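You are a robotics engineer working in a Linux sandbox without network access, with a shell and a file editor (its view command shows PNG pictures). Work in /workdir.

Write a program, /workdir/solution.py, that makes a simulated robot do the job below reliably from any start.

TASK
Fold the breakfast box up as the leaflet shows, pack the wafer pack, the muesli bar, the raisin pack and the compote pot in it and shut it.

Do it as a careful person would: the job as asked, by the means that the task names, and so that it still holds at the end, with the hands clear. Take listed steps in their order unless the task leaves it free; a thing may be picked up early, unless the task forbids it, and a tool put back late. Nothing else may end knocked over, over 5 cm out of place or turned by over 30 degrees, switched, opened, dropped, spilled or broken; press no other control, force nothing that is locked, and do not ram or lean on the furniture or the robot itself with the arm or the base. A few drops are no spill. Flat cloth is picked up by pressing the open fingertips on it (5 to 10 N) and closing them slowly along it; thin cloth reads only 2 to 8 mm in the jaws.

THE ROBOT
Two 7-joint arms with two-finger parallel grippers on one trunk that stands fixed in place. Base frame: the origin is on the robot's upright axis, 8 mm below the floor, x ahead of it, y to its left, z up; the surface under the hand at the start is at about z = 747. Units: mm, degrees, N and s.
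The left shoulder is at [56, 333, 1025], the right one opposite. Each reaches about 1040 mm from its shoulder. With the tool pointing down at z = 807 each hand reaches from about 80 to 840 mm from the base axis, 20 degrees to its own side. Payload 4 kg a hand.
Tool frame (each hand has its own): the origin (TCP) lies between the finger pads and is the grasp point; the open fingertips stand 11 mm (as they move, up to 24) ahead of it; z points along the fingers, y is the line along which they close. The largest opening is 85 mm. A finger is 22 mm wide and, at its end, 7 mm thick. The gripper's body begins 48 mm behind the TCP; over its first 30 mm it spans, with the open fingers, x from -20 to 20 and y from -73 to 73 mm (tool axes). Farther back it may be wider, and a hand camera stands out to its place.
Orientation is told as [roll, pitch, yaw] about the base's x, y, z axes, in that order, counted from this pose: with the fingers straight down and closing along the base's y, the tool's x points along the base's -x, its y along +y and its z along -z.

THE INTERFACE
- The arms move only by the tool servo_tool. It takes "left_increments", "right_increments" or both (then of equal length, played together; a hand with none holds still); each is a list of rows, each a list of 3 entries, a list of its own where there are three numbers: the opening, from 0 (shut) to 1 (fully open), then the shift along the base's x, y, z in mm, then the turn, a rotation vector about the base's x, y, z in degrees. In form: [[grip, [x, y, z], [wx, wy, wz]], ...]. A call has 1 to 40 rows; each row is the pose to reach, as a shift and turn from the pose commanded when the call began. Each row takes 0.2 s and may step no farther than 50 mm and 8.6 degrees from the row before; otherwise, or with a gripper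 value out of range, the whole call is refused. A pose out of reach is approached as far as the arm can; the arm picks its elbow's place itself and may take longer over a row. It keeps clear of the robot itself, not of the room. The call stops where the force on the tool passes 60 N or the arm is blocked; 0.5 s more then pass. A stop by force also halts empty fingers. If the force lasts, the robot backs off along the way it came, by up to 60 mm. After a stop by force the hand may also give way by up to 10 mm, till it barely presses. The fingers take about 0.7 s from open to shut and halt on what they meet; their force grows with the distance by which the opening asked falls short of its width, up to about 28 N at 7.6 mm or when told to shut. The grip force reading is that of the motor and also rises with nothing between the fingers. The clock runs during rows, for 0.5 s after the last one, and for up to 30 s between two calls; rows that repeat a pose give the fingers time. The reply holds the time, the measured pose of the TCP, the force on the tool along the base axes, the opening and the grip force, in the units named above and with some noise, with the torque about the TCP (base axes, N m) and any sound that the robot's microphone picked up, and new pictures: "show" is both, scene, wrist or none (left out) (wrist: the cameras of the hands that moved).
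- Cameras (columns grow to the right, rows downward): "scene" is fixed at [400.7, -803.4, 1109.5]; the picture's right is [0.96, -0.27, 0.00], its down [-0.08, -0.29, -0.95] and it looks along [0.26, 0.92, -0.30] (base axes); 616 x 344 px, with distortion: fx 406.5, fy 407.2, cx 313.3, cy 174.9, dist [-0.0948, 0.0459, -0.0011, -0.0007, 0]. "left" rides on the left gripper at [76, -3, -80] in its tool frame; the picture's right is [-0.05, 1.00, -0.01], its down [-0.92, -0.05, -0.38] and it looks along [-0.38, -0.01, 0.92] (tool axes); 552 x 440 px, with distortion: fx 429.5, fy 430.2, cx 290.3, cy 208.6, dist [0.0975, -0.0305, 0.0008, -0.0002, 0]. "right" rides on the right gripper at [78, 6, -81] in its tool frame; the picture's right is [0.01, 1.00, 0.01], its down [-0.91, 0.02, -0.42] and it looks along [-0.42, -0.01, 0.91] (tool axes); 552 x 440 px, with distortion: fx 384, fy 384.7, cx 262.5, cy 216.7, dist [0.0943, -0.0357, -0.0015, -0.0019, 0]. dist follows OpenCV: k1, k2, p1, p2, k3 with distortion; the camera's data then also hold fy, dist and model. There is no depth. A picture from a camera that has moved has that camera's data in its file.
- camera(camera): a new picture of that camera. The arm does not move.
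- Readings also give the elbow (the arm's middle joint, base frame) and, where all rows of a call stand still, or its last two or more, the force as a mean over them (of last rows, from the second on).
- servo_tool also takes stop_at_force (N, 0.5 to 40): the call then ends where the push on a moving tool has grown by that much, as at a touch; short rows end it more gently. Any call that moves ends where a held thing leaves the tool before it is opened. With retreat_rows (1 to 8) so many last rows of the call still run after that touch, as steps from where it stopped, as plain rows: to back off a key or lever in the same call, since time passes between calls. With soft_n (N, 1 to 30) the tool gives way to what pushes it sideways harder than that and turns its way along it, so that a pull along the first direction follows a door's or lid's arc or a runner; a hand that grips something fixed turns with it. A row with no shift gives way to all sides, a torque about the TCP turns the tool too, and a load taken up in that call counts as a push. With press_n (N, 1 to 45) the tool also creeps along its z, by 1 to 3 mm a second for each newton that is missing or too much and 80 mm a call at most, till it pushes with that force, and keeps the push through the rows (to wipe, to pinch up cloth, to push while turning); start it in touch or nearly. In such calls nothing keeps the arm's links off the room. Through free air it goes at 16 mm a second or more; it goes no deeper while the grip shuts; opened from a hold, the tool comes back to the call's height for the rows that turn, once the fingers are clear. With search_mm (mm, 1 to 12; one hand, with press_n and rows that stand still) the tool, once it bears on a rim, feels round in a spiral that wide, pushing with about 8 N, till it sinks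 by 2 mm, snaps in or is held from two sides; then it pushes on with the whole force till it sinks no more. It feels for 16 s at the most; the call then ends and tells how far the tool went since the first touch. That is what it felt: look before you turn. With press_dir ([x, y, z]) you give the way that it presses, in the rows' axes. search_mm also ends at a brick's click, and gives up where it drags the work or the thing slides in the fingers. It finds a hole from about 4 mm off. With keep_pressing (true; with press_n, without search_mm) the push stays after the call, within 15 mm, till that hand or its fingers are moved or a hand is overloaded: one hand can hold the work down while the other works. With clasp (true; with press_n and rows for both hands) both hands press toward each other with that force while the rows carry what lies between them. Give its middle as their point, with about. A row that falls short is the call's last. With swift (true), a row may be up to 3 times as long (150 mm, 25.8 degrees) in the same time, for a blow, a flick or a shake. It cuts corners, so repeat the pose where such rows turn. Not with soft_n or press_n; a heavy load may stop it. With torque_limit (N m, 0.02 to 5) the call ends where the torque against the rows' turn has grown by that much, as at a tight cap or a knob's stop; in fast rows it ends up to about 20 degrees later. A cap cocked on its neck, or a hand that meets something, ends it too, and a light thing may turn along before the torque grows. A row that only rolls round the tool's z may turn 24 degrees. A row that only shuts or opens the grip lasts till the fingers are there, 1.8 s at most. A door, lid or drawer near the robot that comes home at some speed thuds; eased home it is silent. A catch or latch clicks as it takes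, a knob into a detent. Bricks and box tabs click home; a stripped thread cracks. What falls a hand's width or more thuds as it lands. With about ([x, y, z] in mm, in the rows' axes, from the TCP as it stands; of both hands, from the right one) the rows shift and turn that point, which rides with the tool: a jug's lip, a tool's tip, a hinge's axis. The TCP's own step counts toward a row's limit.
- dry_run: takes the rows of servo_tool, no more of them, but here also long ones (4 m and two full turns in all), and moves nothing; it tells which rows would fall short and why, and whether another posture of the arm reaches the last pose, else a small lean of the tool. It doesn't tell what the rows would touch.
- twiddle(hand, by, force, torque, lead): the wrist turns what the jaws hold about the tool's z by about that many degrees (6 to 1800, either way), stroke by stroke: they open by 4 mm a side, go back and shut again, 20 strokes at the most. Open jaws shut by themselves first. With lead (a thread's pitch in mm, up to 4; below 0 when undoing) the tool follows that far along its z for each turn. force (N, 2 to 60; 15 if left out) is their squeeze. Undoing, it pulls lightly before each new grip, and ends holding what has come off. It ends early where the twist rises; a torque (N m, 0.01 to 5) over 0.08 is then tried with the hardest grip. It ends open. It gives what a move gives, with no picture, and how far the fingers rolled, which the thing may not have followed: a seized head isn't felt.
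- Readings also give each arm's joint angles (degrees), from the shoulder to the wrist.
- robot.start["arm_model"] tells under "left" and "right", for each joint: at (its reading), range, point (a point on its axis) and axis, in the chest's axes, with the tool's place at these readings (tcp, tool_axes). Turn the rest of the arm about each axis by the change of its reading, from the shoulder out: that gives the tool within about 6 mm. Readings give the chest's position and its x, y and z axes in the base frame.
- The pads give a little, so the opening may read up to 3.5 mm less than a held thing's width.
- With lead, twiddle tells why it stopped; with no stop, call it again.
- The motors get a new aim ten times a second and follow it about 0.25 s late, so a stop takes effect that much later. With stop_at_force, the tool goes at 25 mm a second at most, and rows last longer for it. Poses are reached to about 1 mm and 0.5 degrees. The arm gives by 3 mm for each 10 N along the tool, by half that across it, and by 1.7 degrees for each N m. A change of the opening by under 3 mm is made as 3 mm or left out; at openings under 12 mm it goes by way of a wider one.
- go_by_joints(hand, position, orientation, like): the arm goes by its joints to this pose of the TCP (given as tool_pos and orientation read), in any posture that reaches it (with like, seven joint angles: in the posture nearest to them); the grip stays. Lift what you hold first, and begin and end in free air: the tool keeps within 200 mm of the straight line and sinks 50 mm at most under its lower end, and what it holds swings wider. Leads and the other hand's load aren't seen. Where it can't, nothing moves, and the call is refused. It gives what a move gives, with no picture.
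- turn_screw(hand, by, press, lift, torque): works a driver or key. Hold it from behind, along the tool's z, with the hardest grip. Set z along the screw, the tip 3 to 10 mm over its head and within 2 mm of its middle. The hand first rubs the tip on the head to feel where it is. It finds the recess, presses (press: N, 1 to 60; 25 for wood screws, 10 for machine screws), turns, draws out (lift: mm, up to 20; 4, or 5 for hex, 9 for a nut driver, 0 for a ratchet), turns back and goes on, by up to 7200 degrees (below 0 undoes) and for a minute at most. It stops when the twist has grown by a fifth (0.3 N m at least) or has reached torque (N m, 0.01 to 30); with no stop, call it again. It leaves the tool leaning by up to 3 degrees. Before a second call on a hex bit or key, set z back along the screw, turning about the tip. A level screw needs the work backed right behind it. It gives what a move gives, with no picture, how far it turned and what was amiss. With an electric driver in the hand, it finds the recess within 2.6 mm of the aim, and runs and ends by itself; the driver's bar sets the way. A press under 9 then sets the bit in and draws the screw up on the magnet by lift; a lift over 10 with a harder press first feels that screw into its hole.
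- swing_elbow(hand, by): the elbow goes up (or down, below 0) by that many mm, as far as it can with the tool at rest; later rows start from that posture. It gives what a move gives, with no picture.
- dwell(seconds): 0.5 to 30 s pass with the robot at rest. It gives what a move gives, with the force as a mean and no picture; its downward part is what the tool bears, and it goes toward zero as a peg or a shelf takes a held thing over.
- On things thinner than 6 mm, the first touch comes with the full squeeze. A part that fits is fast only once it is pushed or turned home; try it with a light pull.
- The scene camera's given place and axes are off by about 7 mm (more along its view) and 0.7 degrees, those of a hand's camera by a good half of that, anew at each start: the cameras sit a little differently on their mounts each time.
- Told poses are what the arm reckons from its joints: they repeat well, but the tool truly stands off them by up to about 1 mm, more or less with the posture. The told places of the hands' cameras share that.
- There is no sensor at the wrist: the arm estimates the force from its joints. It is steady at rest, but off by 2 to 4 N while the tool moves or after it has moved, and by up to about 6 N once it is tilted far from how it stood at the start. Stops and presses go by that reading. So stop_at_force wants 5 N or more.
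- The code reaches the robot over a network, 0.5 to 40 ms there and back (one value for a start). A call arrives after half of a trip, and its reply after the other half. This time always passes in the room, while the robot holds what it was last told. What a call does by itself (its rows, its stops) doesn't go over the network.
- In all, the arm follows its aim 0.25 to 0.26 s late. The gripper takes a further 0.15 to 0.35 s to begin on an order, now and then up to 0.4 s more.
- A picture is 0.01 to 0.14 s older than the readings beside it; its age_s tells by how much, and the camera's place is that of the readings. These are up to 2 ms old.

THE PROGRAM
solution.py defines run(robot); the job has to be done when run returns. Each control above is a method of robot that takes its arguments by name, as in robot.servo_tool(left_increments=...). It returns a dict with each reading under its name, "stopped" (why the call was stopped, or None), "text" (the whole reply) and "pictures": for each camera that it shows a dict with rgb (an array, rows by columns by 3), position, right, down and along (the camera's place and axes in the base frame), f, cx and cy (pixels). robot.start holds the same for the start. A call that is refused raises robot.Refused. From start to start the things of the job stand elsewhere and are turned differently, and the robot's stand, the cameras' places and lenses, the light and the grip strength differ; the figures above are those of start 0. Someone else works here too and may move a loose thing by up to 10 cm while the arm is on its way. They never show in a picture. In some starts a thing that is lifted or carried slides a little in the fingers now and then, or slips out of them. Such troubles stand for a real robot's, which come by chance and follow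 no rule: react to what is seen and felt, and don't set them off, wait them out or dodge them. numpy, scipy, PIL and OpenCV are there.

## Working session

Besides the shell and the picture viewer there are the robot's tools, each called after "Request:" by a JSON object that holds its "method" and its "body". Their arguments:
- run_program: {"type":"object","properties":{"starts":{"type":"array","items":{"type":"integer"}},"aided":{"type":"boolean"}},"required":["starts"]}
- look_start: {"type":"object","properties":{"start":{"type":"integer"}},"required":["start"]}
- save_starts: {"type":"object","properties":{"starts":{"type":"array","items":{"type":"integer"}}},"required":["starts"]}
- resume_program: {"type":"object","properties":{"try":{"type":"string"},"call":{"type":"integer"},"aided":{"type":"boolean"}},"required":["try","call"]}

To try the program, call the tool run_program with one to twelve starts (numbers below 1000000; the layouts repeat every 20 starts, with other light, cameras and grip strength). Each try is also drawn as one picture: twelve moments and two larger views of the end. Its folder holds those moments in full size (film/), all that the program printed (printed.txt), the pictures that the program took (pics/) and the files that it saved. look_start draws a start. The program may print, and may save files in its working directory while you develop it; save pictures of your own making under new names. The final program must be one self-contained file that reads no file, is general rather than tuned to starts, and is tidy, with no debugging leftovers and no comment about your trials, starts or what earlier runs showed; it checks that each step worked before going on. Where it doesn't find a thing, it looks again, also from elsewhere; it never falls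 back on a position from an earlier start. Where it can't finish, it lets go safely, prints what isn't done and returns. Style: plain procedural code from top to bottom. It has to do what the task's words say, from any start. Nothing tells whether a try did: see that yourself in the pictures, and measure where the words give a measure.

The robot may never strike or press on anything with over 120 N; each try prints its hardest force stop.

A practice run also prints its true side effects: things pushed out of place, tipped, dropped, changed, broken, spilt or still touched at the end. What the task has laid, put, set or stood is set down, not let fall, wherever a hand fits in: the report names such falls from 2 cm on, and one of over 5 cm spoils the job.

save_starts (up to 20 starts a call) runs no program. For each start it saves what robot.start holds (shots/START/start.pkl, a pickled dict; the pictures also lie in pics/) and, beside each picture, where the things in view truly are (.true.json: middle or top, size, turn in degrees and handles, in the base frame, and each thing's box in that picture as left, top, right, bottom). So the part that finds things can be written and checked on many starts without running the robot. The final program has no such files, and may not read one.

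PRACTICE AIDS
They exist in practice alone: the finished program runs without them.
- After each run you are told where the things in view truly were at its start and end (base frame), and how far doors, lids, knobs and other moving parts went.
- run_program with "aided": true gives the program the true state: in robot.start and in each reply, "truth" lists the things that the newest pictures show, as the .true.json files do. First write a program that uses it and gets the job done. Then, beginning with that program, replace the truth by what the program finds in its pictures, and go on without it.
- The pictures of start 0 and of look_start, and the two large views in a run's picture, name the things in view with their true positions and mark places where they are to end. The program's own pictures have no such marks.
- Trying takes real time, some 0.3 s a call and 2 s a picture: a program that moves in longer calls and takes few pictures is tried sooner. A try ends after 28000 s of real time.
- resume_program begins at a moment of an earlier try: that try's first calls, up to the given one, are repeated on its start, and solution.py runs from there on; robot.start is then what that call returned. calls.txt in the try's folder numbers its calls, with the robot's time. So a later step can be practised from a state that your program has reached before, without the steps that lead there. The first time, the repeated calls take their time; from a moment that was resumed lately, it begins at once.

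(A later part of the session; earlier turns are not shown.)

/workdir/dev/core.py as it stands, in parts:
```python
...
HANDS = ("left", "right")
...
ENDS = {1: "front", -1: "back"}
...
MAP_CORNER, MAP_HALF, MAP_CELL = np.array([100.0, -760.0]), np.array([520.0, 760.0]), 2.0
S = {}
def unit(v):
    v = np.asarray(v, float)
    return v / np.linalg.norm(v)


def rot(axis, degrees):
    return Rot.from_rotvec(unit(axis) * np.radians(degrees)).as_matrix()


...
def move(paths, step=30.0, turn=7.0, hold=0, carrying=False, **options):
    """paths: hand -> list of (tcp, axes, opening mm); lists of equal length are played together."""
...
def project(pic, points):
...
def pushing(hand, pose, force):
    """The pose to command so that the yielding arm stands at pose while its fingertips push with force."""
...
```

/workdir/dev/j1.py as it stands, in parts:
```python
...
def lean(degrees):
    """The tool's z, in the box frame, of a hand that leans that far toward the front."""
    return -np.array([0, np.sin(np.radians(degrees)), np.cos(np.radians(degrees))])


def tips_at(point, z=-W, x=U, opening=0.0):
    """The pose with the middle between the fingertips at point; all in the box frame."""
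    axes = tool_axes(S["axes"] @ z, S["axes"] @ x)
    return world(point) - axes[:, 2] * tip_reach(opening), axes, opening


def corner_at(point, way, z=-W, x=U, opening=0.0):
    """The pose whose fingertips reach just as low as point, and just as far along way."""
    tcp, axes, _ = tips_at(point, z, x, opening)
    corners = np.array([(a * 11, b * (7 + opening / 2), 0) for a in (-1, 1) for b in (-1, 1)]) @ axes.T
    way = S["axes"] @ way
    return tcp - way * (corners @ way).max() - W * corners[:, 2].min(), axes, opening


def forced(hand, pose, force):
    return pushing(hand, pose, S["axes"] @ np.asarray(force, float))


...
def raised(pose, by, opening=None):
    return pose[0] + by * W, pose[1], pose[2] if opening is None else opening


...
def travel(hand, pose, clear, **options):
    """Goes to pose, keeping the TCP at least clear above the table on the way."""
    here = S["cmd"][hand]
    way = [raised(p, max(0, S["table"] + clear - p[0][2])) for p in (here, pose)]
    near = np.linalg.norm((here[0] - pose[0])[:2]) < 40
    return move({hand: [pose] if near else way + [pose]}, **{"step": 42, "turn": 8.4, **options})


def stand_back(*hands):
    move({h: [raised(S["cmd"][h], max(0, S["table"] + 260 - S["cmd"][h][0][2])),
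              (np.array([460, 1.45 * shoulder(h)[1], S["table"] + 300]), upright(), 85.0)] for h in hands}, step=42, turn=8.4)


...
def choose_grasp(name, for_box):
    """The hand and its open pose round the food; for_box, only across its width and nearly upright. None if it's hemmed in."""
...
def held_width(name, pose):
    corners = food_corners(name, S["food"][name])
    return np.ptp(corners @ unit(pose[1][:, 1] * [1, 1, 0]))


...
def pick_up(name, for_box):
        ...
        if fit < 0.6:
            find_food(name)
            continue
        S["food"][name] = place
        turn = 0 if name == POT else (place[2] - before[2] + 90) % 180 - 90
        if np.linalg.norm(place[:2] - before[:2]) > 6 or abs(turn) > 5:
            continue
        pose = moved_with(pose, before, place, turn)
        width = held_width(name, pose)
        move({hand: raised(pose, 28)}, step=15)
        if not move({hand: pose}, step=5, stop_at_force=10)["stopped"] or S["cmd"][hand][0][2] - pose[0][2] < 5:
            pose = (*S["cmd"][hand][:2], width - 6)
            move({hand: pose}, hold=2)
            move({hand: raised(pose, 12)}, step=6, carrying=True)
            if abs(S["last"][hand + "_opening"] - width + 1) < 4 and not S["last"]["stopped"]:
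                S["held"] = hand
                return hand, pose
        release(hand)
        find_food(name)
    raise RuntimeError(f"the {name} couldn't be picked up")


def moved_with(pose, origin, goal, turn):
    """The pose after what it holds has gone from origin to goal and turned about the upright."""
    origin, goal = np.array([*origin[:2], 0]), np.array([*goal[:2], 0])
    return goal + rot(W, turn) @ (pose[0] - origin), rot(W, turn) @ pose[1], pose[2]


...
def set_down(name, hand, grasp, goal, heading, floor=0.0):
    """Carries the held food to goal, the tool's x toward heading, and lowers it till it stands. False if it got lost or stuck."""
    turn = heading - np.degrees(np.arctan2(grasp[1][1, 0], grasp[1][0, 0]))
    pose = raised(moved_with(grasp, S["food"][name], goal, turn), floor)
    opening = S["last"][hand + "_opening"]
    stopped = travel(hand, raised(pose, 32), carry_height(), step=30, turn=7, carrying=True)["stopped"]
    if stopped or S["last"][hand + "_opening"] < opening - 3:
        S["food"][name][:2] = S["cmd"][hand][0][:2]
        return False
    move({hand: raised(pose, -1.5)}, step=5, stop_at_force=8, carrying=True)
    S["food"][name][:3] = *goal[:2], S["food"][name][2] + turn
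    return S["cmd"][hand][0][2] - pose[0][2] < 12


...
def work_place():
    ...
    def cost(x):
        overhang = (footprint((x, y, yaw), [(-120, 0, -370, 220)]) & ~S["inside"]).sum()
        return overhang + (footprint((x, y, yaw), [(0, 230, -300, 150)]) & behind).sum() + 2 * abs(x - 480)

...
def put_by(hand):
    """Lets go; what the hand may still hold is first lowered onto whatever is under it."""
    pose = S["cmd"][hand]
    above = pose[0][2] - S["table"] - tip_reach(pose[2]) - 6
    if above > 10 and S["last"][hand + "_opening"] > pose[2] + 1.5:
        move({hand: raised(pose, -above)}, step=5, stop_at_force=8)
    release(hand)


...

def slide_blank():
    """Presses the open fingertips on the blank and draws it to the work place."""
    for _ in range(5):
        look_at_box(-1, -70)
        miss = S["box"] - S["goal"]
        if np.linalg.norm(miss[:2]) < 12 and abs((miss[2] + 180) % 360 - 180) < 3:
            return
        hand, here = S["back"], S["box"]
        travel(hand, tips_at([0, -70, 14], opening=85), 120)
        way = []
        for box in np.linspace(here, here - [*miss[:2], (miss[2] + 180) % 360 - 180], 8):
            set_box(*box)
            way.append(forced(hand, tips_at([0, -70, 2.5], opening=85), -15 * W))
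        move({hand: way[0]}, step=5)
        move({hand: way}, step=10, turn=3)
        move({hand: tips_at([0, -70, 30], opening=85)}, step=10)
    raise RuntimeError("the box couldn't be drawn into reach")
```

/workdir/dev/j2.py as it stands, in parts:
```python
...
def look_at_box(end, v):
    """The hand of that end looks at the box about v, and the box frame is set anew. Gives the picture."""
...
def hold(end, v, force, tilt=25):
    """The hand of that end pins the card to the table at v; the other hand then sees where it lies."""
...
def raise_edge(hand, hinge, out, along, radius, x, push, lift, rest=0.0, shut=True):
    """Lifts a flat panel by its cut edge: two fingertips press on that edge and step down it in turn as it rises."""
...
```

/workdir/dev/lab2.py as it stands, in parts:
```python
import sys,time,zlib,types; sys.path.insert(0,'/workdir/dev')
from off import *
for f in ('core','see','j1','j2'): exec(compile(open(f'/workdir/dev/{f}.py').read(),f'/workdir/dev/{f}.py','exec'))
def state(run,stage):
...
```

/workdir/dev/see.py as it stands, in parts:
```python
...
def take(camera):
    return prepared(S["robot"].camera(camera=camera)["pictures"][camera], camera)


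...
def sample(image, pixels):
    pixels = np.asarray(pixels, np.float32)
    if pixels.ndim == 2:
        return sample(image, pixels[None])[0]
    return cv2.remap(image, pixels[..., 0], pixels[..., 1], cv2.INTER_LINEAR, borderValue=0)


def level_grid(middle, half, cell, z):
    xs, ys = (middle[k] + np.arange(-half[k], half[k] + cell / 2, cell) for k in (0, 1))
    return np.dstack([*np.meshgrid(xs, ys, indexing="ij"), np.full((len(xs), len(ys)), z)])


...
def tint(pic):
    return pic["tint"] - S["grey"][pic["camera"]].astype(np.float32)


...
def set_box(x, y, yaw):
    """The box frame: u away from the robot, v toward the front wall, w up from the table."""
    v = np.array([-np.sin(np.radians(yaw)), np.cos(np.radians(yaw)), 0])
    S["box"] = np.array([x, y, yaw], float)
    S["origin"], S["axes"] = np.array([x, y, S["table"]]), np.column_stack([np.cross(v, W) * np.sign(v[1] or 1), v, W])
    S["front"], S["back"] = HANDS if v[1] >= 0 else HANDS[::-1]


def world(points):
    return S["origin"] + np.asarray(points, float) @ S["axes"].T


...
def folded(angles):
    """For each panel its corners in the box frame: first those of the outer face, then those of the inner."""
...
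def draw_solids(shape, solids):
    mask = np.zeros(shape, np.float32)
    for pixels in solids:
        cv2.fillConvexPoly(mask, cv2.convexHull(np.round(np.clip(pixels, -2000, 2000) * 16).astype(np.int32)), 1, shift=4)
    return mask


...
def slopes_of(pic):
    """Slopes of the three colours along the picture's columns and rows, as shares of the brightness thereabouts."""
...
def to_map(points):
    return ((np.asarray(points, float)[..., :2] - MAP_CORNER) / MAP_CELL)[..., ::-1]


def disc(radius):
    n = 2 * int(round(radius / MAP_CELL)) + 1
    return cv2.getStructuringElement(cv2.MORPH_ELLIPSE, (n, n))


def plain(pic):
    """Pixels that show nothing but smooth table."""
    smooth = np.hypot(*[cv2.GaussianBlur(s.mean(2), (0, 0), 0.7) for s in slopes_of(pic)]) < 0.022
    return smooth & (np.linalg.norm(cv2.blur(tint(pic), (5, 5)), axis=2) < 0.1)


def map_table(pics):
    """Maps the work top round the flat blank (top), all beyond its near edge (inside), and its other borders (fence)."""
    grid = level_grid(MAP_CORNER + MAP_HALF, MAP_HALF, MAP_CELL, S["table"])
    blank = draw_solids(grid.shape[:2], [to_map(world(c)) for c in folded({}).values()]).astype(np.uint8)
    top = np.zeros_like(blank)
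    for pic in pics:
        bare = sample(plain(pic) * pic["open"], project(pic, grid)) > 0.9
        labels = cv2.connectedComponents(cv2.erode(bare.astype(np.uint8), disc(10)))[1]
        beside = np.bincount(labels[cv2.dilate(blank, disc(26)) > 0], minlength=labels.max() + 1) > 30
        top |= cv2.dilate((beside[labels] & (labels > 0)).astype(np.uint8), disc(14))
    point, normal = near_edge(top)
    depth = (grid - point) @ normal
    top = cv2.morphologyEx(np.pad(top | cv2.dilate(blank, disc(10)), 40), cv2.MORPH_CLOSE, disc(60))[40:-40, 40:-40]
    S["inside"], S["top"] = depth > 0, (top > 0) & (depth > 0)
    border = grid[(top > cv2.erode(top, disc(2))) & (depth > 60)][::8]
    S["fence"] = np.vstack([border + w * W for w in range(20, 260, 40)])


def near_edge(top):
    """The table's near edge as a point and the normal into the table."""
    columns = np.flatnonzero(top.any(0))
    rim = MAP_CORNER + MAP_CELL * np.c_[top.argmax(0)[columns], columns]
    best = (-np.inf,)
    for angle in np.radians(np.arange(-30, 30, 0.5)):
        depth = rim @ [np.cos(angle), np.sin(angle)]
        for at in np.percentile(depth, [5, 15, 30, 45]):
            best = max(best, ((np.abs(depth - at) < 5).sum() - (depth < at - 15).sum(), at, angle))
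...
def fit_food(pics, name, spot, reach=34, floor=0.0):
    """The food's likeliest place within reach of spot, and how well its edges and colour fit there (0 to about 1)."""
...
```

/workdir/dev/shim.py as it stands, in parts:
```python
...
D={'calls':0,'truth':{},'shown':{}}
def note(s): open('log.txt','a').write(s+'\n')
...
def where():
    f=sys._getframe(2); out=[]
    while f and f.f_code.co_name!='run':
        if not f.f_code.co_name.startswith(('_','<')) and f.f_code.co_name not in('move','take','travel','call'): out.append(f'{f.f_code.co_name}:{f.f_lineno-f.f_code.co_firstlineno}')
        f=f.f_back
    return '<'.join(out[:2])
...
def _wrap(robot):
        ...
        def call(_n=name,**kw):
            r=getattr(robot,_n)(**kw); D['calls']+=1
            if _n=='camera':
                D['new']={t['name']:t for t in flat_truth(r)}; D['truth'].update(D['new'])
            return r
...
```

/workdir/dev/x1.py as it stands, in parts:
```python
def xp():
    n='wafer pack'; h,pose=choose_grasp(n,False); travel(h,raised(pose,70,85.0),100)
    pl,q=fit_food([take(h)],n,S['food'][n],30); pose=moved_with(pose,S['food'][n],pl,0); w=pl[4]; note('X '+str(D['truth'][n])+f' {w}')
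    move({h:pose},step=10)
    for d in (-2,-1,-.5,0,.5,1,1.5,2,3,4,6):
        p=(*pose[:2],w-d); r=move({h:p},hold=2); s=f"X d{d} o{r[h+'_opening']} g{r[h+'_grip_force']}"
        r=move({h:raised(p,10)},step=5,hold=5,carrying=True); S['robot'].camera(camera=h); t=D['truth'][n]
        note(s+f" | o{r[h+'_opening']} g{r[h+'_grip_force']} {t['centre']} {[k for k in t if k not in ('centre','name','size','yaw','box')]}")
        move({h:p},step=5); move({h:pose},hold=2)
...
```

```bash
cd /workdir && cat > dev/ed.py <<'EOF'
import re
def sub(f,a,b):
    p=f'/workdir/dev/{f}.py'; s=open(p).read(); assert s.count(a)==1,(f,a,s.count(a)); open(p,'w').write(s.replace(a,b))
def put(f,text,before=None):
    """replace (or insert before) whole top-level functions"""
    p=f'/workdir/dev/{f}.py'; s=open(p).read()
    for part in re.split(r'\n\n\n(?=def )',text.strip('\n')):
        name=re.match(r'def (\w+)',part).group(1)
        m=re.search(r'^def '+name+r'\(.*?(?=\n\n\n|\n?\Z)',s,re.S|re.M)
        if m: s=s[:m.start()]+part+s[m.end():]
        elif before: i=s.index('def '+before+'('); s=s[:i]+part+'\n\n\n'+s[i:]
        else: s=s.rstrip('\n')+'\n\n\n'+part+'\n'
    open(p,'w').write(s)
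def drop(f,name):
    p=f'/workdir/dev/{f}.py'; s=open(p).read(); s,n=re.subn(r'^def '+name+r'\(.*?(\n\n\n|\n?\Z)','',s,1,re.S|re.M); assert n; open(p,'w').write(s)
EOF
cat > F <<'EOF'
#!/usr/bin/env python3
import re,sys
s='\n\n\n'.join(open(f'/workdir/dev/{f}.py').read() for f in ['core','see','j1','j2'])
for n in sys.argv[1:]: print(re.search(r'^def '+n+r'\(.*?(?=\n\n\n|\n?\Z)',s,re.S|re.M).group(0)+'\n')
EOF
chmod +x F; python3 - <<'EOF'
import sys; sys.path.insert(0,'/workdir/dev')
from ed import *
put('j1','''
def squeeze(hand, width):
    """Shuts the jaws on a food bit by bit, till they hold it with the few newtons that leave no dent."""
    tcp, axes, _ = S["cmd"][hand]
    opening = width + 1.2
    while opening > width - 5:
        force = move({hand: (tcp, axes, opening)}, hold=2)[hand + "_grip_force"]
        force = (force + S["robot"].dwell(seconds=0.5)[hand + "_grip_force"]) / 2
        if force > 3.2:
            return True
        move({hand: (tcp, axes, opening + 3.5)}, hold=1)
        opening -= (4.6 - force) / 3.6
    return False


def grips(hand):
    return S["last"][hand + "_grip_force"] > 1.3
''','pick_up')
sub('j1','''stop_at_force=10)["stopped"] or S["cmd"][hand][0][2] - pose[0][2] < 5:
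            pose = (*S["cmd"][hand][:2], width - 6)
            move({hand: pose}, hold=2)
            move({hand: raised(pose, 12)}, step=6, carrying=True)
            if abs(S["last"][hand + "_opening"] - width + 1) < 4 and not S["last"]["stopped"]:
''','''stop_at_force=6)
        if S["cmd"][hand][0][2] - pose[0][2] < 5 and squeeze(hand, held_width(name, pose)):
            pose = S["cmd"][hand]
            if not move({hand: raised(pose, 12)}, step=6, carrying=True)["stopped"] and grips(hand):
''')
sub('j1','if not move({hand: pose}, step=5,','move({hand: pose}, step=5,')
sub('j1','        width = held_width(name, pose)\n','')
sub('j1','''    opening = S["last"][hand + "_opening"]
    stopped''','    stopped')
sub('j1','S["last"][hand + "_opening"] < opening - 3','not grips(hand)')
sub('j1','S["last"][hand + "_opening"] > pose[2] + 1.5','grips(hand)')
sub('j1','move({hand: raised(pose, -1.5)}, step=5, stop_at_force=8','move({hand: raised(pose, -1)}, step=5, stop_at_force=6')
sub('j1','[(-120, 0, -370, 220)]','[(-108, 0, -300, 150)]')
put('j1','''
def slide_blank():
    """Both hands press their fingertips on the blank and draw it to the work place."""
    def spots(w):
        return {S[ENDS[end]]: corner_at([0, 125 * end - 80, w], 0 * V, lean(12 * end) + 0.15 * U) for end in ENDS}

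    for _ in range(5):
        look_at_box(-1, -130)
        here, miss = S["box"], S["box"] - S["goal"]
        miss[2] = (miss[2] + 180) % 360 - 180
        if np.linalg.norm(miss[:2]) < 12 and abs(miss[2]) < 3:
            return
        for hand, pose in spots(14).items():
            travel(hand, pose, 120)
        first, ways = spots(2.5), {h: [] for h in HANDS}
        move({h: pushing(h, first[h], -28 * W) for h in HANDS}, step=5)
        for box in np.linspace(here, here - miss, 9)[1:]:
            set_box(*box)
            for hand, pose in spots(2.5).items():
                ways[hand].append(pushing(hand, pose, 10 * unit(pose[0] - first[hand][0]) - 28 * W))
        move(ways, step=8, turn=3)
        move({h: [spots(4)[h], spots(14)[h], spots(120)[h]] for h in HANDS})
    raise RuntimeError("the box couldn't be drawn into reach")
''')
put('see','''
def plain(pic):
    """Pixels that show nothing but smooth table."""
    smooth = np.hypot(*[cv2.GaussianBlur(s.mean(2), (0, 0), 0.7) for s in slopes_of(pic)]) < 0.022
    return smooth & (np.linalg.norm(cv2.blur(tint(pic), (5, 5)), axis=2) < 0.1)


def bare_beside(pics, grid, known):
    """The cells of bare table that join up with the known ones."""
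    top = np.zeros_like(known)
    for pic in pics:
        bare = sample(plain(pic) * pic["open"], project(pic, grid)) > 0.9
        labels = cv2.connectedComponents(cv2.erode(bare.astype(np.uint8), disc(10)))[1]
        beside = np.bincount(labels[known > 0], minlength=labels.max() + 1) > 30
        top |= cv2.dilate((beside[labels] & (labels > 0)).astype(np.uint8), disc(14))
    return top


def map_table(pics):
    """Maps the work top round the flat blank (top), all beyond its near edge (inside), and its other borders (fence)."""
    grid = level_grid(MAP_CORNER + MAP_HALF, MAP_HALF, MAP_CELL, S["table"])
    blank = draw_solids(grid.shape[:2], [to_map(world(c)) for c in folded({}).values()]).astype(np.uint8)
    top = bare_beside(pics, grid, cv2.dilate(blank, disc(26)))
    point, normal = near_edge(top)
    depth = (grid - point) @ normal
    seamless = [{**{k: v for k, v in p.items() if k != "slopes"}, "rgb": cv2.medianBlur(p["rgb"], 15)} for p in pics]
    top |= bare_beside(seamless, grid, cv2.erode(top, disc(20))) * (np.abs(grid[..., 1]) > 400)
    top = cv2.morphologyEx(np.pad(top | cv2.dilate(blank, disc(10)), 40), cv2.MORPH_CLOSE, disc(60))[40:-40, 40:-40]
    S["inside"], S["top"] = depth > 0, (top > 0) & (depth > 0)
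    border = grid[(top > cv2.erode(top, disc(2))) & (depth > 60)][::8]
    S["fence"] = np.vstack([border + w * W for w in range(20, 260, 40)])
''','map_table')
sub('shim',"""o{r[h+'_opening']}\"""","""o{r[h+'_opening']} g{r[h+'_grip_force']:.0f}\"""")
EOF
./M -x
```

```text
(no output)
```

Request:
{"method": "run_program", "body": {"starts": [15,16,11], "aided": true}}

```text
start 15: the program ran to its end; ended at 149 s after 74 calls; force stops 0; side effects: none; picture: runs/041_start15/film.png
truly, at the start (base frame, mm): breakfast box middle [673.0, 116.0, 732.0], turned 130.0 degrees; wafer pack middle [554.0, 357.0, 742.0], turned 101.0 degrees; breakfast box inside top [672.0, 115.0, 734.0], turned 130.0 degrees; muesli bar middle [666.0, 335.0, 741.0], turned -139.0 degrees; raisin pack middle [744.0, -443.0, 741.0], turned 76.0 degrees; compote pot middle [489.0, -300.0, 744.0], turned -87.0 degrees; breakfast box right back ear middle [508.0, 139.0, 732.0], turned to 0.0 degrees (shut 90.0, open 0.0); breakfast box right side middle [594.0, 211.0, 732.0], turned to 0.0 degrees (shut 90.0, open 0.0); breakfast box left lid wing middle [572.0, -114.0, 732.0], turned to 0.0 degrees (shut 90.0, open 0.0); breakfast box lid flap middle [423.0, -91.0, 732.0], turned to 0.0 degrees (shut 90.0, open 0.0); breakfast box right lid wing middle [428.0, 59.0, 732.0], turned to 0.0 degrees (shut 90.0, open 0.0); breakfast box lid middle [503.0, -25.0, 732.0], turned to 0.0 degrees (shut 90.0, open 0.0); breakfast box right front ear middle [681.0, 282.0, 732.0], turned to -0.0 degrees (shut 90.0, open 0.0); breakfast box back wall middle [586.0, 44.0, 732.0], turned to -0.0 degrees (shut 90.0, open 0.0); breakfast box left back ear middle [665.0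, -51.0, 732.0], turned to 0.0 degrees (shut 90.0, open 0.0); breakfast box front wall middle [760.0, 188.0, 732.0], turned to -0.0 degrees (shut 90.0, open 0.0)
truly, at the end (base frame, mm): breakfast box middle [673.0, 116.0, 732.0], turned 130.0 degrees; wafer pack middle [561.0, 486.0, 742.0], turned 180.0 degrees; breakfast box inside top [672.0, 115.0, 734.0], turned 130.0 degrees; muesli bar middle [670.0, 386.0, 741.0], turned -138.0 degrees; raisin pack middle [744.0, -443.0, 741.0], turned 76.0 degrees; compote pot middle [489.0, -300.0, 744.0], turned -87.0 degrees; short divider middle [553.0, -679.0, 757.0], turned -7.0 degrees; long divider middle [548.0, -721.0, 757.0], turned -7.0 degrees; short divider middle [543.0, -763.0, 757.0], turned -7.0 degrees; divider holder middle [543.0, -763.0, 739.0], turned -97.0 degrees; breakfast box right front ear middle [682.0, 283.0, 732.0], turned to 0.0 degrees (shut 90.0, open 0.0); breakfast box right side middle [595.0, 211.0, 732.0], turned to 0.0 degrees (shut 90.0, open 0.0); long divider middle [538.0, -806.0, 757.0], turned -7.0 degrees
truly, parts that move: breakfast box right back ear turns from 90 (shut) to 0 (open) degrees: 0 at the start, 0 to 0 on the way, 0 at the end; breakfast box right side turns from 90 (shut) to 0 (open) degrees: 0 at the start, 0 to 0 on the way, 0 at the end; breakfast box left lid wing turns from 90 (shut) to 0 (open) degrees: 0 at the start, 0 to 0 on the way, 0 at the end; breakfast box lid flap turns from 90 (shut) to 0 (open) degrees: 0 at the start, 0 to 0 on the way, 0 at the end; breakfast box right lid wing turns from 90 (shut) to 0 (open) degrees: 0 at the start, 0 to 0 on the way, 0 at the end; breakfast box lid turns from 90 (shut) to 0 (open) degrees: 0 at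 the start, 0 to 0 on the way, -0 at the end; breakfast box right front ear turns from 90 (shut) to 0 (open) degrees: -0 at the start, -0 to -0 on the way, 0 at the end; breakfast box back wall turns from 90 (shut) to 0 (open) degrees: -0 at the start, -0 to -0 on the way, 0 at the end

start 16: the program ran to its end; ended at 555 s after 345 calls; force stops 0; side effects: bb waffles broken; bb box is still touched; picture: runs/041_start16/film.png
truly, at the start (base frame, mm): breakfast box middle [491.0, -156.0, 737.0], turned 28.0 degrees; wafer pack middle [521.0, 221.0, 747.0], turned 79.0 degrees; breakfast box inside top [490.0, -155.0, 739.0], turned 28.0 degrees; muesli bar middle [444.0, 237.0, 745.0], turned 83.0 degrees; raisin pack middle [497.0, -434.0, 746.0], turned -145.0 degrees; compote pot middle [344.0, -370.0, 748.0], turned 0.0 degrees; breakfast box right lid wing middle [487.0, 95.0, 737.0], turned to 0.0 degrees (shut 90.0, open 0.0); breakfast box right back ear middle [548.0, 0.0, 737.0], turned to 0.0 degrees (shut 90.0, open 0.0); breakfast box left front ear middle [434.0, -313.0, 737.0], turned to -0.0 degrees (shut 90.0, open 0.0); breakfast box lid middle [388.0, 40.0, 737.0], turned to -0.0 degrees (shut 90.0, open 0.0); breakfast box front wall middle [543.0, -257.0, 737.0], turned to -0.0 degrees (shut 90.0, open 0.0); breakfast box wall top middle [557.0, -283.0, 737.0], turned to -0.0 degrees (shut 90.0, open 0.0); breakfast box left side middle [382.0, -213.0, 737.0], turned to 0.0 degrees (shut 90.0, open 0.0); breakfast box inner wall middle [571.0, -309.0, 737.0], turned to -0.0 degrees (shut 90.0, open 0.0); breakfast box lid flap middle [341.0, 132.0, 737.0], turned to 0.0 degrees (shut 90.0, open 0.0); breakfast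 box back wall middle [438.0, -56.0, 737.0], turned to -0.0 degrees (shut 90.0, open 0.0)
truly, at the end (base frame, mm): breakfast box middle [461.0, -93.0, 737.0], turned -14.0 degrees; wafer pack middle [677.0, 347.0, 747.0], turned 0.0 degrees; breakfast box inside top [462.0, -92.0, 739.0], turned -14.0 degrees; muesli bar middle [443.0, 446.0, 745.0], turned 0.0 degrees; raisin pack middle [498.0, -487.0, 746.0], turned 180.0 degrees; compote pot middle [344.0, -370.0, 748.0], turned 0.0 degrees; breakfast box inner wall middle [441.0, -175.0, 813.0], turned to 1.6 degrees (shut 90.0, open 0.0); breakfast box back wall middle [488.0, 17.0, 737.0], turned to 0.0 degrees (shut 90.0, open 0.0); breakfast box left back ear middle [412.0, 7.0, 768.0], turned to 84.0 degrees (shut 90.0, open 0.0); breakfast box right back ear middle [553.0, -25.0, 769.0], turned to 80.8 degrees (shut 90.0, open 0.0); breakfast box wall top middle [437.0, -193.0, 790.0], turned to 57.5 degrees (shut 90.0, open 0.0); breakfast box front wall middle [439.0, -186.0, 762.0], turned to 69.9 degrees (shut 90.0, open 0.0); breakfast box left side middle [363.0, -70.0, 763.0], turned to 81.1 degrees (shut 90.0, open 0.0); breakfast box right side middle [560.0, -117.0, 763.0], turned to 79.1 degrees (shut 90.0, open 0.0); breakfast box left front ear middle [373.0, -151.0, 768.0], turned to 102.4 degrees (shut 90.0, open 0.0); breakfast box lid middle [513.0, 122.0, 737.0], turned to -0.0 degrees (shut 90.0, open 0.0)
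truly, parts that move: breakfast box right lid wing turns from 90 (shut) to 0 (open) degrees: 0 at the start, 0 to 0.2 on the way, 0.2 at the end; breakfast box right back ear turns from 90 (shut) to 0 (open) degrees: 0 at the start, -5 to 144.1 on the way, 80.8 at the end; breakfast box left front ear turns from 90 (shut) to 0 (open) degrees: -0 at the start, -12.5 to 171.5 on the way, 102.4 at the end; breakfast box lid turns from 90 (shut) to 0 (open) degrees: -0 at the start, -0 to -0 on the way, -0 at the end; breakfast box front wall turns from 90 (shut) to 0 (open) degrees: -0 at the start, -0 to 119.4 on the way, 69.9 at the end; breakfast box wall top turns from 90 (shut) to 0 (open) degrees: -0 at the start, -0 to 113.9 on the way, 57.5 at the end; breakfast box left side turns from 90 (shut) to 0 (open) degrees: 0 at the start, 0 to 140.7 on the way, 81.1 at the end; breakfast box inner wall turns from 90 (shut) to 0 (open) degrees: -0 at the start, -1.3 to 13.1 on the way, 1.6 at the end

start 11: the program ran to its end; ended at 311 s after 191 calls; force stops 0; side effects: bb box is still touched; picture: runs/041_start11/film.png
truly, at the start (base frame, mm): breakfast box middle [405.0, -5.0, 742.0], turned 174.0 degrees; wafer pack middle [370.0, 458.0, 752.0], turned -25.0 degrees; breakfast box inside top [405.0, -6.0, 743.0], turned 174.0 degrees; muesli bar middle [555.0, 366.0, 750.0], turned 61.0 degrees; raisin pack middle [431.0, -482.0, 750.0], turned 74.0 degrees; compote pot middle [517.0, -421.0, 753.0], turned 38.0 degrees; breakfast box left lid wing middle [494.0, -239.0, 742.0], turned to 0.0 degrees (shut 90.0, open 0.0); breakfast box left back ear middle [516.0, -129.0, 742.0], turned to 0.0 degrees (shut 90.0, open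 0.0); breakfast box inner wall middle [422.0, 167.0, 742.0], turned to -0.0 degrees (shut 90.0, open 0.0); breakfast box wall top middle [419.0, 138.0, 742.0], turned to -0.0 degrees (shut 90.0, open 0.0); breakfast box left front ear middle [539.0, 95.0, 742.0], turned to -0.0 degrees (shut 90.0, open 0.0); breakfast box front wall middle [416.0, 108.0, 742.0], turned to -0.0 degrees (shut 90.0, open 0.0); breakfast box lid middle [383.0, -225.0, 742.0], turned to 0.0 degrees (shut 90.0, open 0.0); breakfast box back wall middle [394.0, -117.0, 742.0], turned to -0.0 degrees (shut 90.0, open 0.0); breakfast box left side middle [527.0, -17.0, 742.0], turned to 0.0 degrees (shut 90.0, open 0.0); breakfast box lid flap middle [372.0, -328.0, 742.0], turned to 0.0 degrees (shut 90.0, open 0.0)
truly, at the end (base frame, mm): breakfast box middle [507.0, 102.0, 742.0], turned -175.0 degrees; wafer pack middle [366.0, 484.0, 752.0], turned 0.0 degrees; breakfast box inside top [507.0, 100.0, 743.0], turned -175.0 degrees; muesli bar middle [642.0, 397.0, 750.0], turned 0.0 degrees; raisin pack middle [431.0, -482.0, 750.0], turned 74.0 degrees; compote pot middle [517.0, -421.0, 753.0], turned 38.0 degrees; breakfast box right side middle [402.0, 93.0, 767.0], turned to 71.6 degrees (shut 90.0, open 0.0); breakfast box right front ear middle [392.0, 205.0, 767.0], turned to 0.0 degrees (shut 90.0, open 0.0); breakfast box front wall middle [497.0, 215.0, 742.0], turned to 0.0 degrees (shut 90.0, open 0.0); breakfast box wall top middle [494.0, 245.0, 742.0], turned to -0.0 degrees (shut 90.0, open 0.0); breakfast box right back ear middle [412.0, -19.0, 767.0], turned to 0.0 degrees (shut 90.0, open 0.0); breakfast box inner wall middle [491.0, 274.0, 742.0], turned to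 -0.0 degrees (shut 90.0, open 0.0); breakfast box back wall middle [517.0, -11.0, 742.0], turned to 0.0 degrees (shut 90.0, open 0.0); breakfast box left side middle [605.0, 111.0, 768.0], turned to 84.1 degrees (shut 90.0, open 0.0); breakfast box left front ear middle [602.0, 223.0, 768.0], turned to -12.4 degrees (shut 90.0, open 0.0); breakfast box left back ear middle [621.0, 0.0, 768.0], turned to -12.4 degrees (shut 90.0, open 0.0)
truly, parts that move: breakfast box left lid wing turns from 90 (shut) to 0 (open) degrees: 0 at the start, 0 to 0.1 on the way, 0.1 at the end; breakfast box left back ear turns from 90 (shut) to 0 (open) degrees: 0 at the start, -30.5 to 0 on the way, -12.4 at the end; breakfast box inner wall turns from 90 (shut) to 0 (open) degrees: -0 at the start, -0 to -0 on the way, -0 at the end; breakfast box wall top turns from 90 (shut) to 0 (open) degrees: -0 at the start, -0 to -0 on the way, -0 at the end; breakfast box left front ear turns from 90 (shut) to 0 (open) degrees: -0 at the start, -30.5 to -0 on the way, -12.4 at the end; breakfast box front wall turns from 90 (shut) to 0 (open) degrees: -0 at the start, -0 to 0.1 on the way, 0 at the end; breakfast box lid turns from 90 (shut) to 0 (open) degrees: 0 at the start, 0 to 0 on the way, -0 at the end; breakfast box back wall turns from 90 (shut) to 0 (open) degrees: -0 at the start, -0 to -0 on the way, 0 at the end
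```

```bash
cd /workdir && WD=150 ./G '^(X|a|==|!! [^f])'
```

```text
# 041_start11
== survey c36 t=84
== make_room c82 t=149
== slide_blank c105 t=180
a crease:17<fold_sides_and_ears:2 c123 far side 85 true 84.8
a crease:17<fold_sides_and_ears:5 c154 near side 33 true 33.3
a crease:17<fold_sides_and_ears:5 c168 near side 35 true 35.3
a crease:17<fold_sides_and_ears:5 c182 near side 69 true 68.8
a crease:17<fold_sides_and_ears:5 c191 near side 72 true 71.6
XX fold_sides_and_ears RuntimeError("the near side of the box wouldn't stay up")
# 041_start15
!! survey:14 left hand out of reach, approached as far as the arm can: row 10 (row 10: joint 4 at its end (1 is at the shoulder); short by 7.0 mm and 
!! stand_back:1<survey:26 right hand out of reach, approached as far as the arm can: row 5 (row 5: joint 4 at its end (1 is at the shoulder); short by
== survey c36 t=85
!! pick_up:18<park:3 stopped in row 6 (left hand): the force on the tool changed by as much as was asked; the commanded pose now lies on the row's lin
XX make_room Traceback (most recent call last):
# 041_start16
== survey c36 t=85
== make_room c121 t=210
== slide_blank c144 t=240
a crease:17<fold_sides_and_ears:2 c162 far side 29 true 29.0
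a crease:17<fold_sides_and_ears:2 c172 far side 31 true 31.2
a crease:17<fold_sides_and_ears:2 c182 far side 32 true 32.2
a crease:17<fold_sides_and_ears:2 c192 far side 79 true 78.7
a crease:17<fold_sides_and_ears:5 c219 near side 31 true 31.0
a crease:17<fold_sides_and_ears:5 c233 near side 32 true 31.8
a crease:17<fold_sides_and_ears:5 c243 near side 81 true 80.6
a fold_ear:15<fold_sides_and_ears:8 c277 far back ear 81 true 80.9
a fold_ear:15<fold_sides_and_ears:9 c285 near back ear 84 true 84.1
a fold_ear:15<fold_sides_and_ears:12 c304 near front ear 82 true 82.5
a fold_ear:15<fold_sides_and_ears:13 c312 far front ear 82 true 81.7
== fold_sides_and_ears c313 t=491
a raise_front_wall:7<fold_front_wall:2 c327 front wall 24 true 24.3
!! roll_front_wall:14<fold_front_wall:3 right hand out of reach, approached as far as the arm can: row 12 (row 12: the arm would meet the other arm; s
XX fold_front_wall RuntimeError("the front wall's tabs didn't go into their slots")
```

```bash
cd /workdir && tail -8 runs/041_start15/log.txt | cut -c1-150; WD=125 ./G '^m (raise_edge|crease|hold)|^b' 041_start11 | sed 's/<[a-z_:0-9]*//' | sed -n '6,40p'; WD=125 ./G 'squeeze:5|^m set_down|^f pick' 041_start16 | sed 's/<[a-z_:0-9]*//' | head -8
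```

```text
  File "solution.py", line 745, in find_food
    close_up(name, place)
    ~~~~~~~~^^^^^^^^^^^^^
  File "solution.py", line 729, in close_up
    hand, target = HANDS[place[1] < 0], np.array([*place[:2], S["table"]])
                   ~~~~~^^^^^^^^^^^^^^
TypeError: tuple indices must be integers or slices, not numpy.bool

b look_at_box:7 c95 q=0.93 box[0.2, 0.1, 0.1] -0.0
b look_at_box:7 c104 q=0.83 box[0.7, -1.2, 0.1] 0.3
m hold:5 c106 t=184 r[-0.5, -15.4, 11.9] F[0, 0, 0] o0.0 g23
m hold:6 c107 t=185 r[-0.6, -15.0, 2.9] F[2, -1, 41] o0.0 g22
b look_at_box:7 c111 q=0.99 box[1.0, -0.1, 0.1] 0.3
m raise_edge:13 c112 t=192 l[172.9, 4.2, 7.8] F[3, -4, 2] o36.3 g0
m raise_edge:14 c113 t=194 l[162.6, 4.3, -0.1] F[16, -2, 5] o36.3 g0
m raise_edge:15 c114 t=196 l[161.9, 6.9, 3.5] F[12, -3, 0] o35.9 g0
m raise_edge:20 c115 t=198 l[141.9, 22.7, 32.6] F[8, -2, -1] o0.0 g19
m crease:13 c117 t=203 l[72.7, 40.1, 27.4] F[8, -1, 13] o0.0 g19
m crease:16 c119 t=209 l[134.9, 39.5, 101.5] F[3, -1, -2] o0.0 g21
b look_at_box:7 c123 q=0.65 Ls=85 Lfe=-12 Lbe=-12 box[1.1, 0.2, 0.1] -0.0
b look_at_box:7 c128 q=0.74 box[-0.4, -2.9, 0.1] 0.4
m hold:5 c129 t=220 l[-1.5, 15.3, 10.5] F[1, -2, 2] o0.0 g23
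m hold:6 c130 t=222 l[-1.2, 15.8, 2.7] F[0, -1, 52] o0.0 g23
b look_at_box:7 c134 q=0.93 box[0.2, -0.4, 0.1] 0.3
m raise_edge:13 c135 t=226 r[-173.1, -2.7, 6.1] F[-1, -1, 1] o35.9 g0
m raise_edge:14 c136 t=228 r[-161.6, -1.7, -0.5] F[-15, 1, 6] o36.6 g0
m raise_edge:15 c137 t=231 r[-161.1, -5.7, 3.3] F[-11, -2, 1] o35.9 g0
m raise_edge:20 c138 t=233 r[-139.4, -20.8, 34.1] F[-7, 2, 1] o0.0 g19
m crease:13 c140 t=238 r[-68.8, -40.3, 20.8] F[-1, -1, 0] o0.0 g23
m crease:16 c142 t=245 r[-136.8, -40.2, 102.3] F[0, 1, -1] o0.0 g22
b look_at_box:7 c146 q=0.41 Rs=33 box[14.4, -5.5, 0.1] -1.6
b look_at_box:11 c146 q=0.33 box[0.9, -0.2, 0.1] -0.3
b look_at_box:7 c150 q=0.39 box[12.9, -3.0, 0.1] -2.4
b look_at_box:11 c150 q=0.51 box[-1.2, -0.6, 0.1] 0.2
b look_at_box:7 c154 q=0.59 box[0.2, -0.6, 0.1] -0.2
m raise_edge:18 c155 t=255 r[-170.7, -7.4, 25.5] F[-1, 0, 0] o36.3 g0
m raise_edge:20 c156 t=257 r[-135.4, -22.4, 35.6] F[-2, 2, 1] o0.0 g19
m crease:13 c158 t=261 r[-69.0, -40.8, 21.3] F[0, 0, 0] o0.0 g23
m crease:16 c160 t=268 r[-137.0, -39.9, 103.0] F[0, 0, -1] o0.0 g24
b look_at_box:7 c164 q=0.00 Rs=35 box[22.2, -1.7, 0.1] 0.8
b look_at_box:11 c164 q=0.93 box[0.9, -1.7, 0.1] -0.2
b look_at_box:7 c168 q=0.75 box[-0.6, -2.0, 0.1] 0.1
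m raise_edge:18 c169 t=277 r[-170.5, -8.3, 26.6] F[0, 0, 0] o36.3 g0
# 041_start16
f pick_up:8 c38 wafer  q=1.19 [519, 220, 79, 99, 45] uv[201.6, -319.4] err [-1.8, -0.6] w-0.4
m squeeze:5 c41 t=94 l[202.4, -319.8, 7.0] F[0, 0, 1] o45.6 g0
m squeeze:5 c44 t=98 l[202.4, -319.8, 6.9] F[0, 0, 1] o45.2 g1
m squeeze:5 c48 t=104 l[201.5, -319.1, 6.0] F[0, -1, 1] o43.7 g0
m squeeze:5 c51 t=107 l[201.4, -319.2, 5.9] F[0, -1, 1] o42.9 g0
m squeeze:5 c54 t=111 l[201.5, -319.1, 5.8] F[0, -1, 1] o41.4 g1
m squeeze:5 c57 t=115 l[201.4, -319.0, 5.8] F[0, -1, 1] o41.4 g3
```

```bash
cd /workdir && cat > dev/x1.py <<'EOF'
def tb():
    S['robot'].camera(camera='scene'); b=D['truth']['breakfast box']; set_box(*b['centre'][:2],b['yaw']+180)
def xp():
    tb(); hold(1,15,45); hand='right'; out=-U; along=V; hinge=out*96.5-6*V; x=U
    def at(angle, force, r=43):
        turn = rot(np.cross(out, W), angle)
        point = hinge - 34 * along + 1.5 * W + turn @ (r * out - 1.5 * W)
        return forced(hand, corner_at(point, -out, 0.17 * along - W, x), force * turn @ W)
    raise_edge(hand,hinge,out,along,53,x,15,3)
    for a in (60,66,72,78,85,97,116):
        r=move({hand:at(a,6)},step=12)
STEPS=[slide_blank,xp]
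EOF
sed -i 's/HANDS\[place\[1\] < 0\]/HANDS[int(place[1] < 0)]/' dev/j1.py
python3 - <<'EOF'
import sys; sys.path.insert(0,'/workdir/dev')
from ed import *
sub('shim',"            if _n=='camera':","            if _n=='servo_tool' and 'left the tool' in (r['stopped'] or ''): note('!h '+where()+' '+r['stopped'][:200])\n            if _n=='camera':")
EOF
./M -e x1 -r 041_start11 slide_blank -w xp
```

```text
try 041_start11 call 105
```

Request:
{"method": "resume_program", "body": {"try": "041_start11", "call": 105, "aided": true}}

```text
start 11: the program ran to its end; ended at 205 s after 44 calls; force stops 0; side effects: bb box is still touched; bb box right side is still touched; picture: runs/042_start11/film.png
truly, at the start (base frame, mm): breakfast box middle [405.0, -5.0, 742.0], turned 174.0 degrees; wafer pack middle [370.0, 458.0, 752.0], turned -25.0 degrees; breakfast box inside top [405.0, -6.0, 743.0], turned 174.0 degrees; muesli bar middle [555.0, 366.0, 750.0], turned 61.0 degrees; raisin pack middle [431.0, -482.0, 750.0], turned 74.0 degrees; compote pot middle [517.0, -421.0, 753.0], turned 38.0 degrees; breakfast box left lid wing middle [494.0, -239.0, 742.0], turned to 0.0 degrees (shut 90.0, open 0.0); breakfast box left back ear middle [516.0, -129.0, 742.0], turned to 0.0 degrees (shut 90.0, open 0.0); breakfast box inner wall middle [422.0, 167.0, 742.0], turned to -0.0 degrees (shut 90.0, open 0.0); breakfast box wall top middle [419.0, 138.0, 742.0], turned to -0.0 degrees (shut 90.0, open 0.0); breakfast box left front ear middle [539.0, 95.0, 742.0], turned to -0.0 degrees (shut 90.0, open 0.0); breakfast box front wall middle [416.0, 108.0, 742.0], turned to -0.0 degrees (shut 90.0, open 0.0); breakfast box lid middle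 [383.0, -225.0, 742.0], turned to 0.0 degrees (shut 90.0, open 0.0); breakfast box back wall middle [394.0, -117.0, 742.0], turned to -0.0 degrees (shut 90.0, open 0.0); breakfast box left side middle [527.0, -17.0, 742.0], turned to 0.0 degrees (shut 90.0, open 0.0); breakfast box lid flap middle [372.0, -328.0, 742.0], turned to 0.0 degrees (shut 90.0, open 0.0)
truly, at the end (base frame, mm): breakfast box middle [459.0, 98.0, 742.0], turned -180.0 degrees; wafer pack middle [366.0, 484.0, 752.0], turned 0.0 degrees; breakfast box inside top [459.0, 96.0, 743.0], turned -180.0 degrees; muesli bar middle [642.0, 397.0, 750.0], turned 0.0 degrees; raisin pack middle [431.0, -482.0, 750.0], turned 74.0 degrees; compote pot middle [517.0, -421.0, 753.0], turned 38.0 degrees; breakfast box right side middle [368.0, 97.0, 768.0], turned to 100.5 degrees (shut 90.0, open 0.0); breakfast box right back ear middle [368.0, -15.0, 768.0], turned to 0.0 degrees (shut 90.0, open 0.0); breakfast box front wall middle [459.0, 211.0, 742.0], turned to 0.0 degrees (shut 90.0, open 0.0); breakfast box right front ear middle [367.0, 210.0, 768.0], turned to 0.0 degrees (shut 90.0, open 0.0); breakfast box wall top middle [459.0, 241.0, 742.0], turned to -0.0 degrees (shut 90.0, open 0.0); breakfast box left side middle [583.0, 99.0, 742.0], turned to 0.1 degrees (shut 90.0, open 0.0); breakfast box back wall middle [460.0, -15.0, 742.0], turned to 0.1 degrees (shut 90.0, open 0.0); breakfast box inner wall middle [458.0, 270.0, 742.0], turned to -0.0 degrees (shut 90.0, open 0.0); breakfast box left front ear middle [582.0, 211.0, 742.0], turned to -0.0 degrees (shut 90.0, open 0.0); breakfast box right lid wing middle [348.0, -127.0, 742.0], turned to 0.2 degrees (shut 90.0, open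 0.0)
truly, parts that move: breakfast box left lid wing turns from 90 (shut) to 0 (open) degrees: 0 at the start, 0 to 0.1 on the way, 0.1 at the end; breakfast box left back ear turns from 90 (shut) to 0 (open) degrees: 0 at the start, 0 to 0 on the way, 0 at the end; breakfast box inner wall turns from 90 (shut) to 0 (open) degrees: -0 at the start, -0 to -0 on the way, -0 at the end; breakfast box wall top turns from 90 (shut) to 0 (open) degrees: -0 at the start, -0 to -0 on the way, -0 at the end; breakfast box left front ear turns from 90 (shut) to 0 (open) degrees: -0 at the start, -0 to -0 on the way, -0 at the end; breakfast box front wall turns from 90 (shut) to 0 (open) degrees: -0 at the start, -0 to -0 on the way, 0 at the end; breakfast box lid turns from 90 (shut) to 0 (open) degrees: 0 at the start, 0 to 0 on the way, 0 at the end; breakfast box back wall turns from 90 (shut) to 0 (open) degrees: -0 at the start, -0 to 0.1 on the way, 0.1 at the end
```

```bash
cd /workdir && WD=230 ./G '^(X|!|m raise|m xp)'; sed -n 136,143p runs/041_start11/calls.txt
```

```text
# 042_start11
m raise_edge:13<xp:6 c115 t=190 r[-174.1, -4.6, 8.3] F[0, 0, 1] o35.9 g0 box[1.2, -0.7, 0.1] 0.2
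m raise_edge:14<xp:6 c118 t=192 r[-160.9, -4.3, 0.1] F[-14, -1, 3] o35.5 g0 box[1.2, -0.7, 0.1] 0.2
m raise_edge:15<xp:6 c121 t=194 r[-160.6, -7.1, 4.0] F[-9, 1, -2] o35.1 g0 Rs=8 box[1.2, -0.7, 0.1] 0.2
m raise_edge:20<xp:6 c124 t=196 r[-139.0, -22.5, 35.0] F[-5, 3, 1] o0.0 g19 Rs=53 box[1.2, -0.7, 0.1] 0.2
m xp:8 c127 t=198 r[-129.0, -39.3, 40.8] F[-3, 1, -1] o0.0 g19 Rs=66 box[1.2, -0.7, 0.1] 0.2
m xp:8 c130 t=198 r[-124.6, -39.5, 42.7] F[-4, 1, -2] o0.0 g19 Rs=71 box[1.2, -0.7, 0.1] 0.2
m xp:8 c133 t=199 r[-120.2, -39.4, 44.2] F[-4, 1, -3] o0.0 g19 Rs=76 box[1.2, -0.7, 0.1] 0.2
m xp:8 c136 t=200 r[-116.5, -39.8, 45.4] F[-4, 1, -2] o0.0 g19 Rs=80 box[1.2, -0.7, 0.1] 0.2
m xp:8 c139 t=200 r[-110.4, -39.6, 46.5] F[-4, -1, -1] o0.0 g19 Rs=86 box[1.2, -0.7, 0.1] 0.2
m xp:8 c142 t=201 r[-101.9, -39.7, 46.7] F[-4, 1, 1] o0.0 g19 Rs=97 box[1.2, -0.7, 0.1] 0.2
!h xp:8 stopped in row 2 (right hand): the held thing left the tool; the commanded pose is now the measured one
m xp:8 c146 t=204 r[-86.1, -39.8, 41.8] F[-3, -1, 1] o0.0 g19 Rs=100 box[14.2, -0.7, 0.1] 0.2
136 228.4 s servo_tool
137 231.0 s servo_tool
138 233.1 s servo_tool
139 234.6 s servo_tool
140 237.5 s servo_tool
141 242.0 s dwell
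142 244.9 s servo_tool
143 247.2 s servo_tool
```

```bash
cd /workdir && for s in 16 11 15; do grep -E '^m squeeze:5|^m set_down|^f pick|^m pick_up:2' runs/041_start$s/log.txt | sed -E 's/^f .* c[0-9]+ ([a-z]+) .*\[(.*), ([0-9]+)\] uv.* (w.*)/\n\1 \3 \4:/; s/^m (.)[a-z_]*.* ([-0-9.]+)\] F.* o([0-9.]+) g([0-9]+)/ \1(\2 \3 \4)/' | tr -d '\n' | sed -E 's/(wafer|muesli|compot|raisin)/\n\1/g'; echo; done
```

```text
wafer 45 w-0.4: s(7.0 45.6 0) s(6.9 45.2 1) s(6.0 43.7 0) s(5.9 42.9 0) s(5.8 41.4 1) s(5.8 41.4 3) s(5.9 41.0 4) p(17.3 41.0 4) s(36.9 41.0 4) s(5.7 41.0 4)
muesli 34 w-0.9: s(5.6 35.3 0) s(5.6 35.0 1) s(5.6 33.8 3) s(5.6 33.8 3) s(5.6 33.4 4) p(17.5 33.4 4) s(37.5 33.4 4) s(5.3 33.4 4)
raisin 41 w-0.5: s(5.6 42.9 0) s(5.5 42.2 0) s(5.4 40.7 1) s(5.6 39.9 1) s(5.7 39.1 2) s(5.8 38.8 4) p(17.9 38.8 3) s(37.7 38.8 4) s(5.8 39.1 4)

wafer 47 w-0.7: s(6.6 48.5 0) s(6.5 48.1 1) s(6.0 47.7 2) s(6.1 47.4 4) p(18.6 47.4 5) s(38.2 47.4 5) s(5.4 47.4 5)
muesli 30 w-0.2: s(6.5 31.1 0) s(6.4 30.0 0) s(6.4 29.6 3) s(6.5 29.6 3) s(6.5 29.2 4) p(17.8 29.2 5) s(38.1 29.2 5) s(6.3 29.2 5)

wafer 45 w-0.7: s(5.8 46.4 1) s(5.9 46.1 2) s(5.8 44.3 0) s(5.7 43.9 2) s(5.8 43.2 2) s(6.1 43.2 3) s(6.2 42.8 4) p(18.1 42.8 3) s(37.4 42.8 4) s(5.5 43.2 4)
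muesli 34 w-0.9:
```

```bash
cd /workdir && cat > dev/x1.py <<'EOF'
def xp():
  for n,mode in (('wafer pack','wide'),('muesli bar','mono'),('raisin pack','wide'),('compote pot','wide')):
    h,pose=choose_grasp(n,False); travel(h,raised(pose,70,85.0),100)
    pl,q=fit_food([take(h)],n,S['food'][n],30); pose=moved_with(pose,S['food'][n],pl,0); w=pl[4]; s=f"X {n} {w:.1f} {D['truth'][n]['size'][1]}:"
    move({h:pose},step=10)
    for d in (-1.5,-1,-.5,0,.5,1,1.5,2,2.5,3,3.5,4):
        p=(*pose[:2],w-d); r=move({h:p},hold=2); r2=S['robot'].dwell(seconds=1); s+=f" [{w-d:.1f} o{r[h+'_opening']} {r[h+'_grip_force']} {r2[h+'_grip_force']}]"
        if r2[h+'_grip_force']>(3.2 if n[0]=='w' else 7): break
        if mode=='wide': move({h:pose},hold=2)
    note(s); move({h:pose},hold=2); stand_back(h)
  h=S['front']; z=lean(25); travel(h,tips_at([0,15,12],z),130)
  move({h: [tips_at([0, 15, 3], z), forced(h, tips_at([0, 15, 2.5], z), -35 * W)]}, step=8)
  r=move({h:S['cmd'][h]},hold=3,press_n=42,press_dir=[0,0,-1],keep_pressing=True); note('X '+r['text'][:500].replace('\n','|'))
  hand=S['back']; out=-U; along=V; hinge=out*96.5-6*V
  def at(angle, force, r=43):
        turn = rot(np.cross(out, W), angle)
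        point = hinge - 34 * along + 1.5 * W + turn @ (r * out - 1.5 * W)
        return forced(hand, corner_at(point, -out, 0.17 * along - W, U), force * turn @ W)
  raise_edge(hand,hinge,out,along,53,U,15,3)
  for a in (60,80,97,116,130,150):
        r=move({hand:at(a,6)},step=12,carrying=True); note(f"X {a} {r[h+'_contact_force']} {r[h+'_tool_pos']}")
  r=move({h:tips_at([0,15,30],z)},step=10); note(f"X {r[h+'_tool_pos']-S['cmd'][h][0]}")
STEPS=[survey,xp]
EOF
./M -e x1 -r 041_start16 survey
```

```text
try 041_start16 call 36
```

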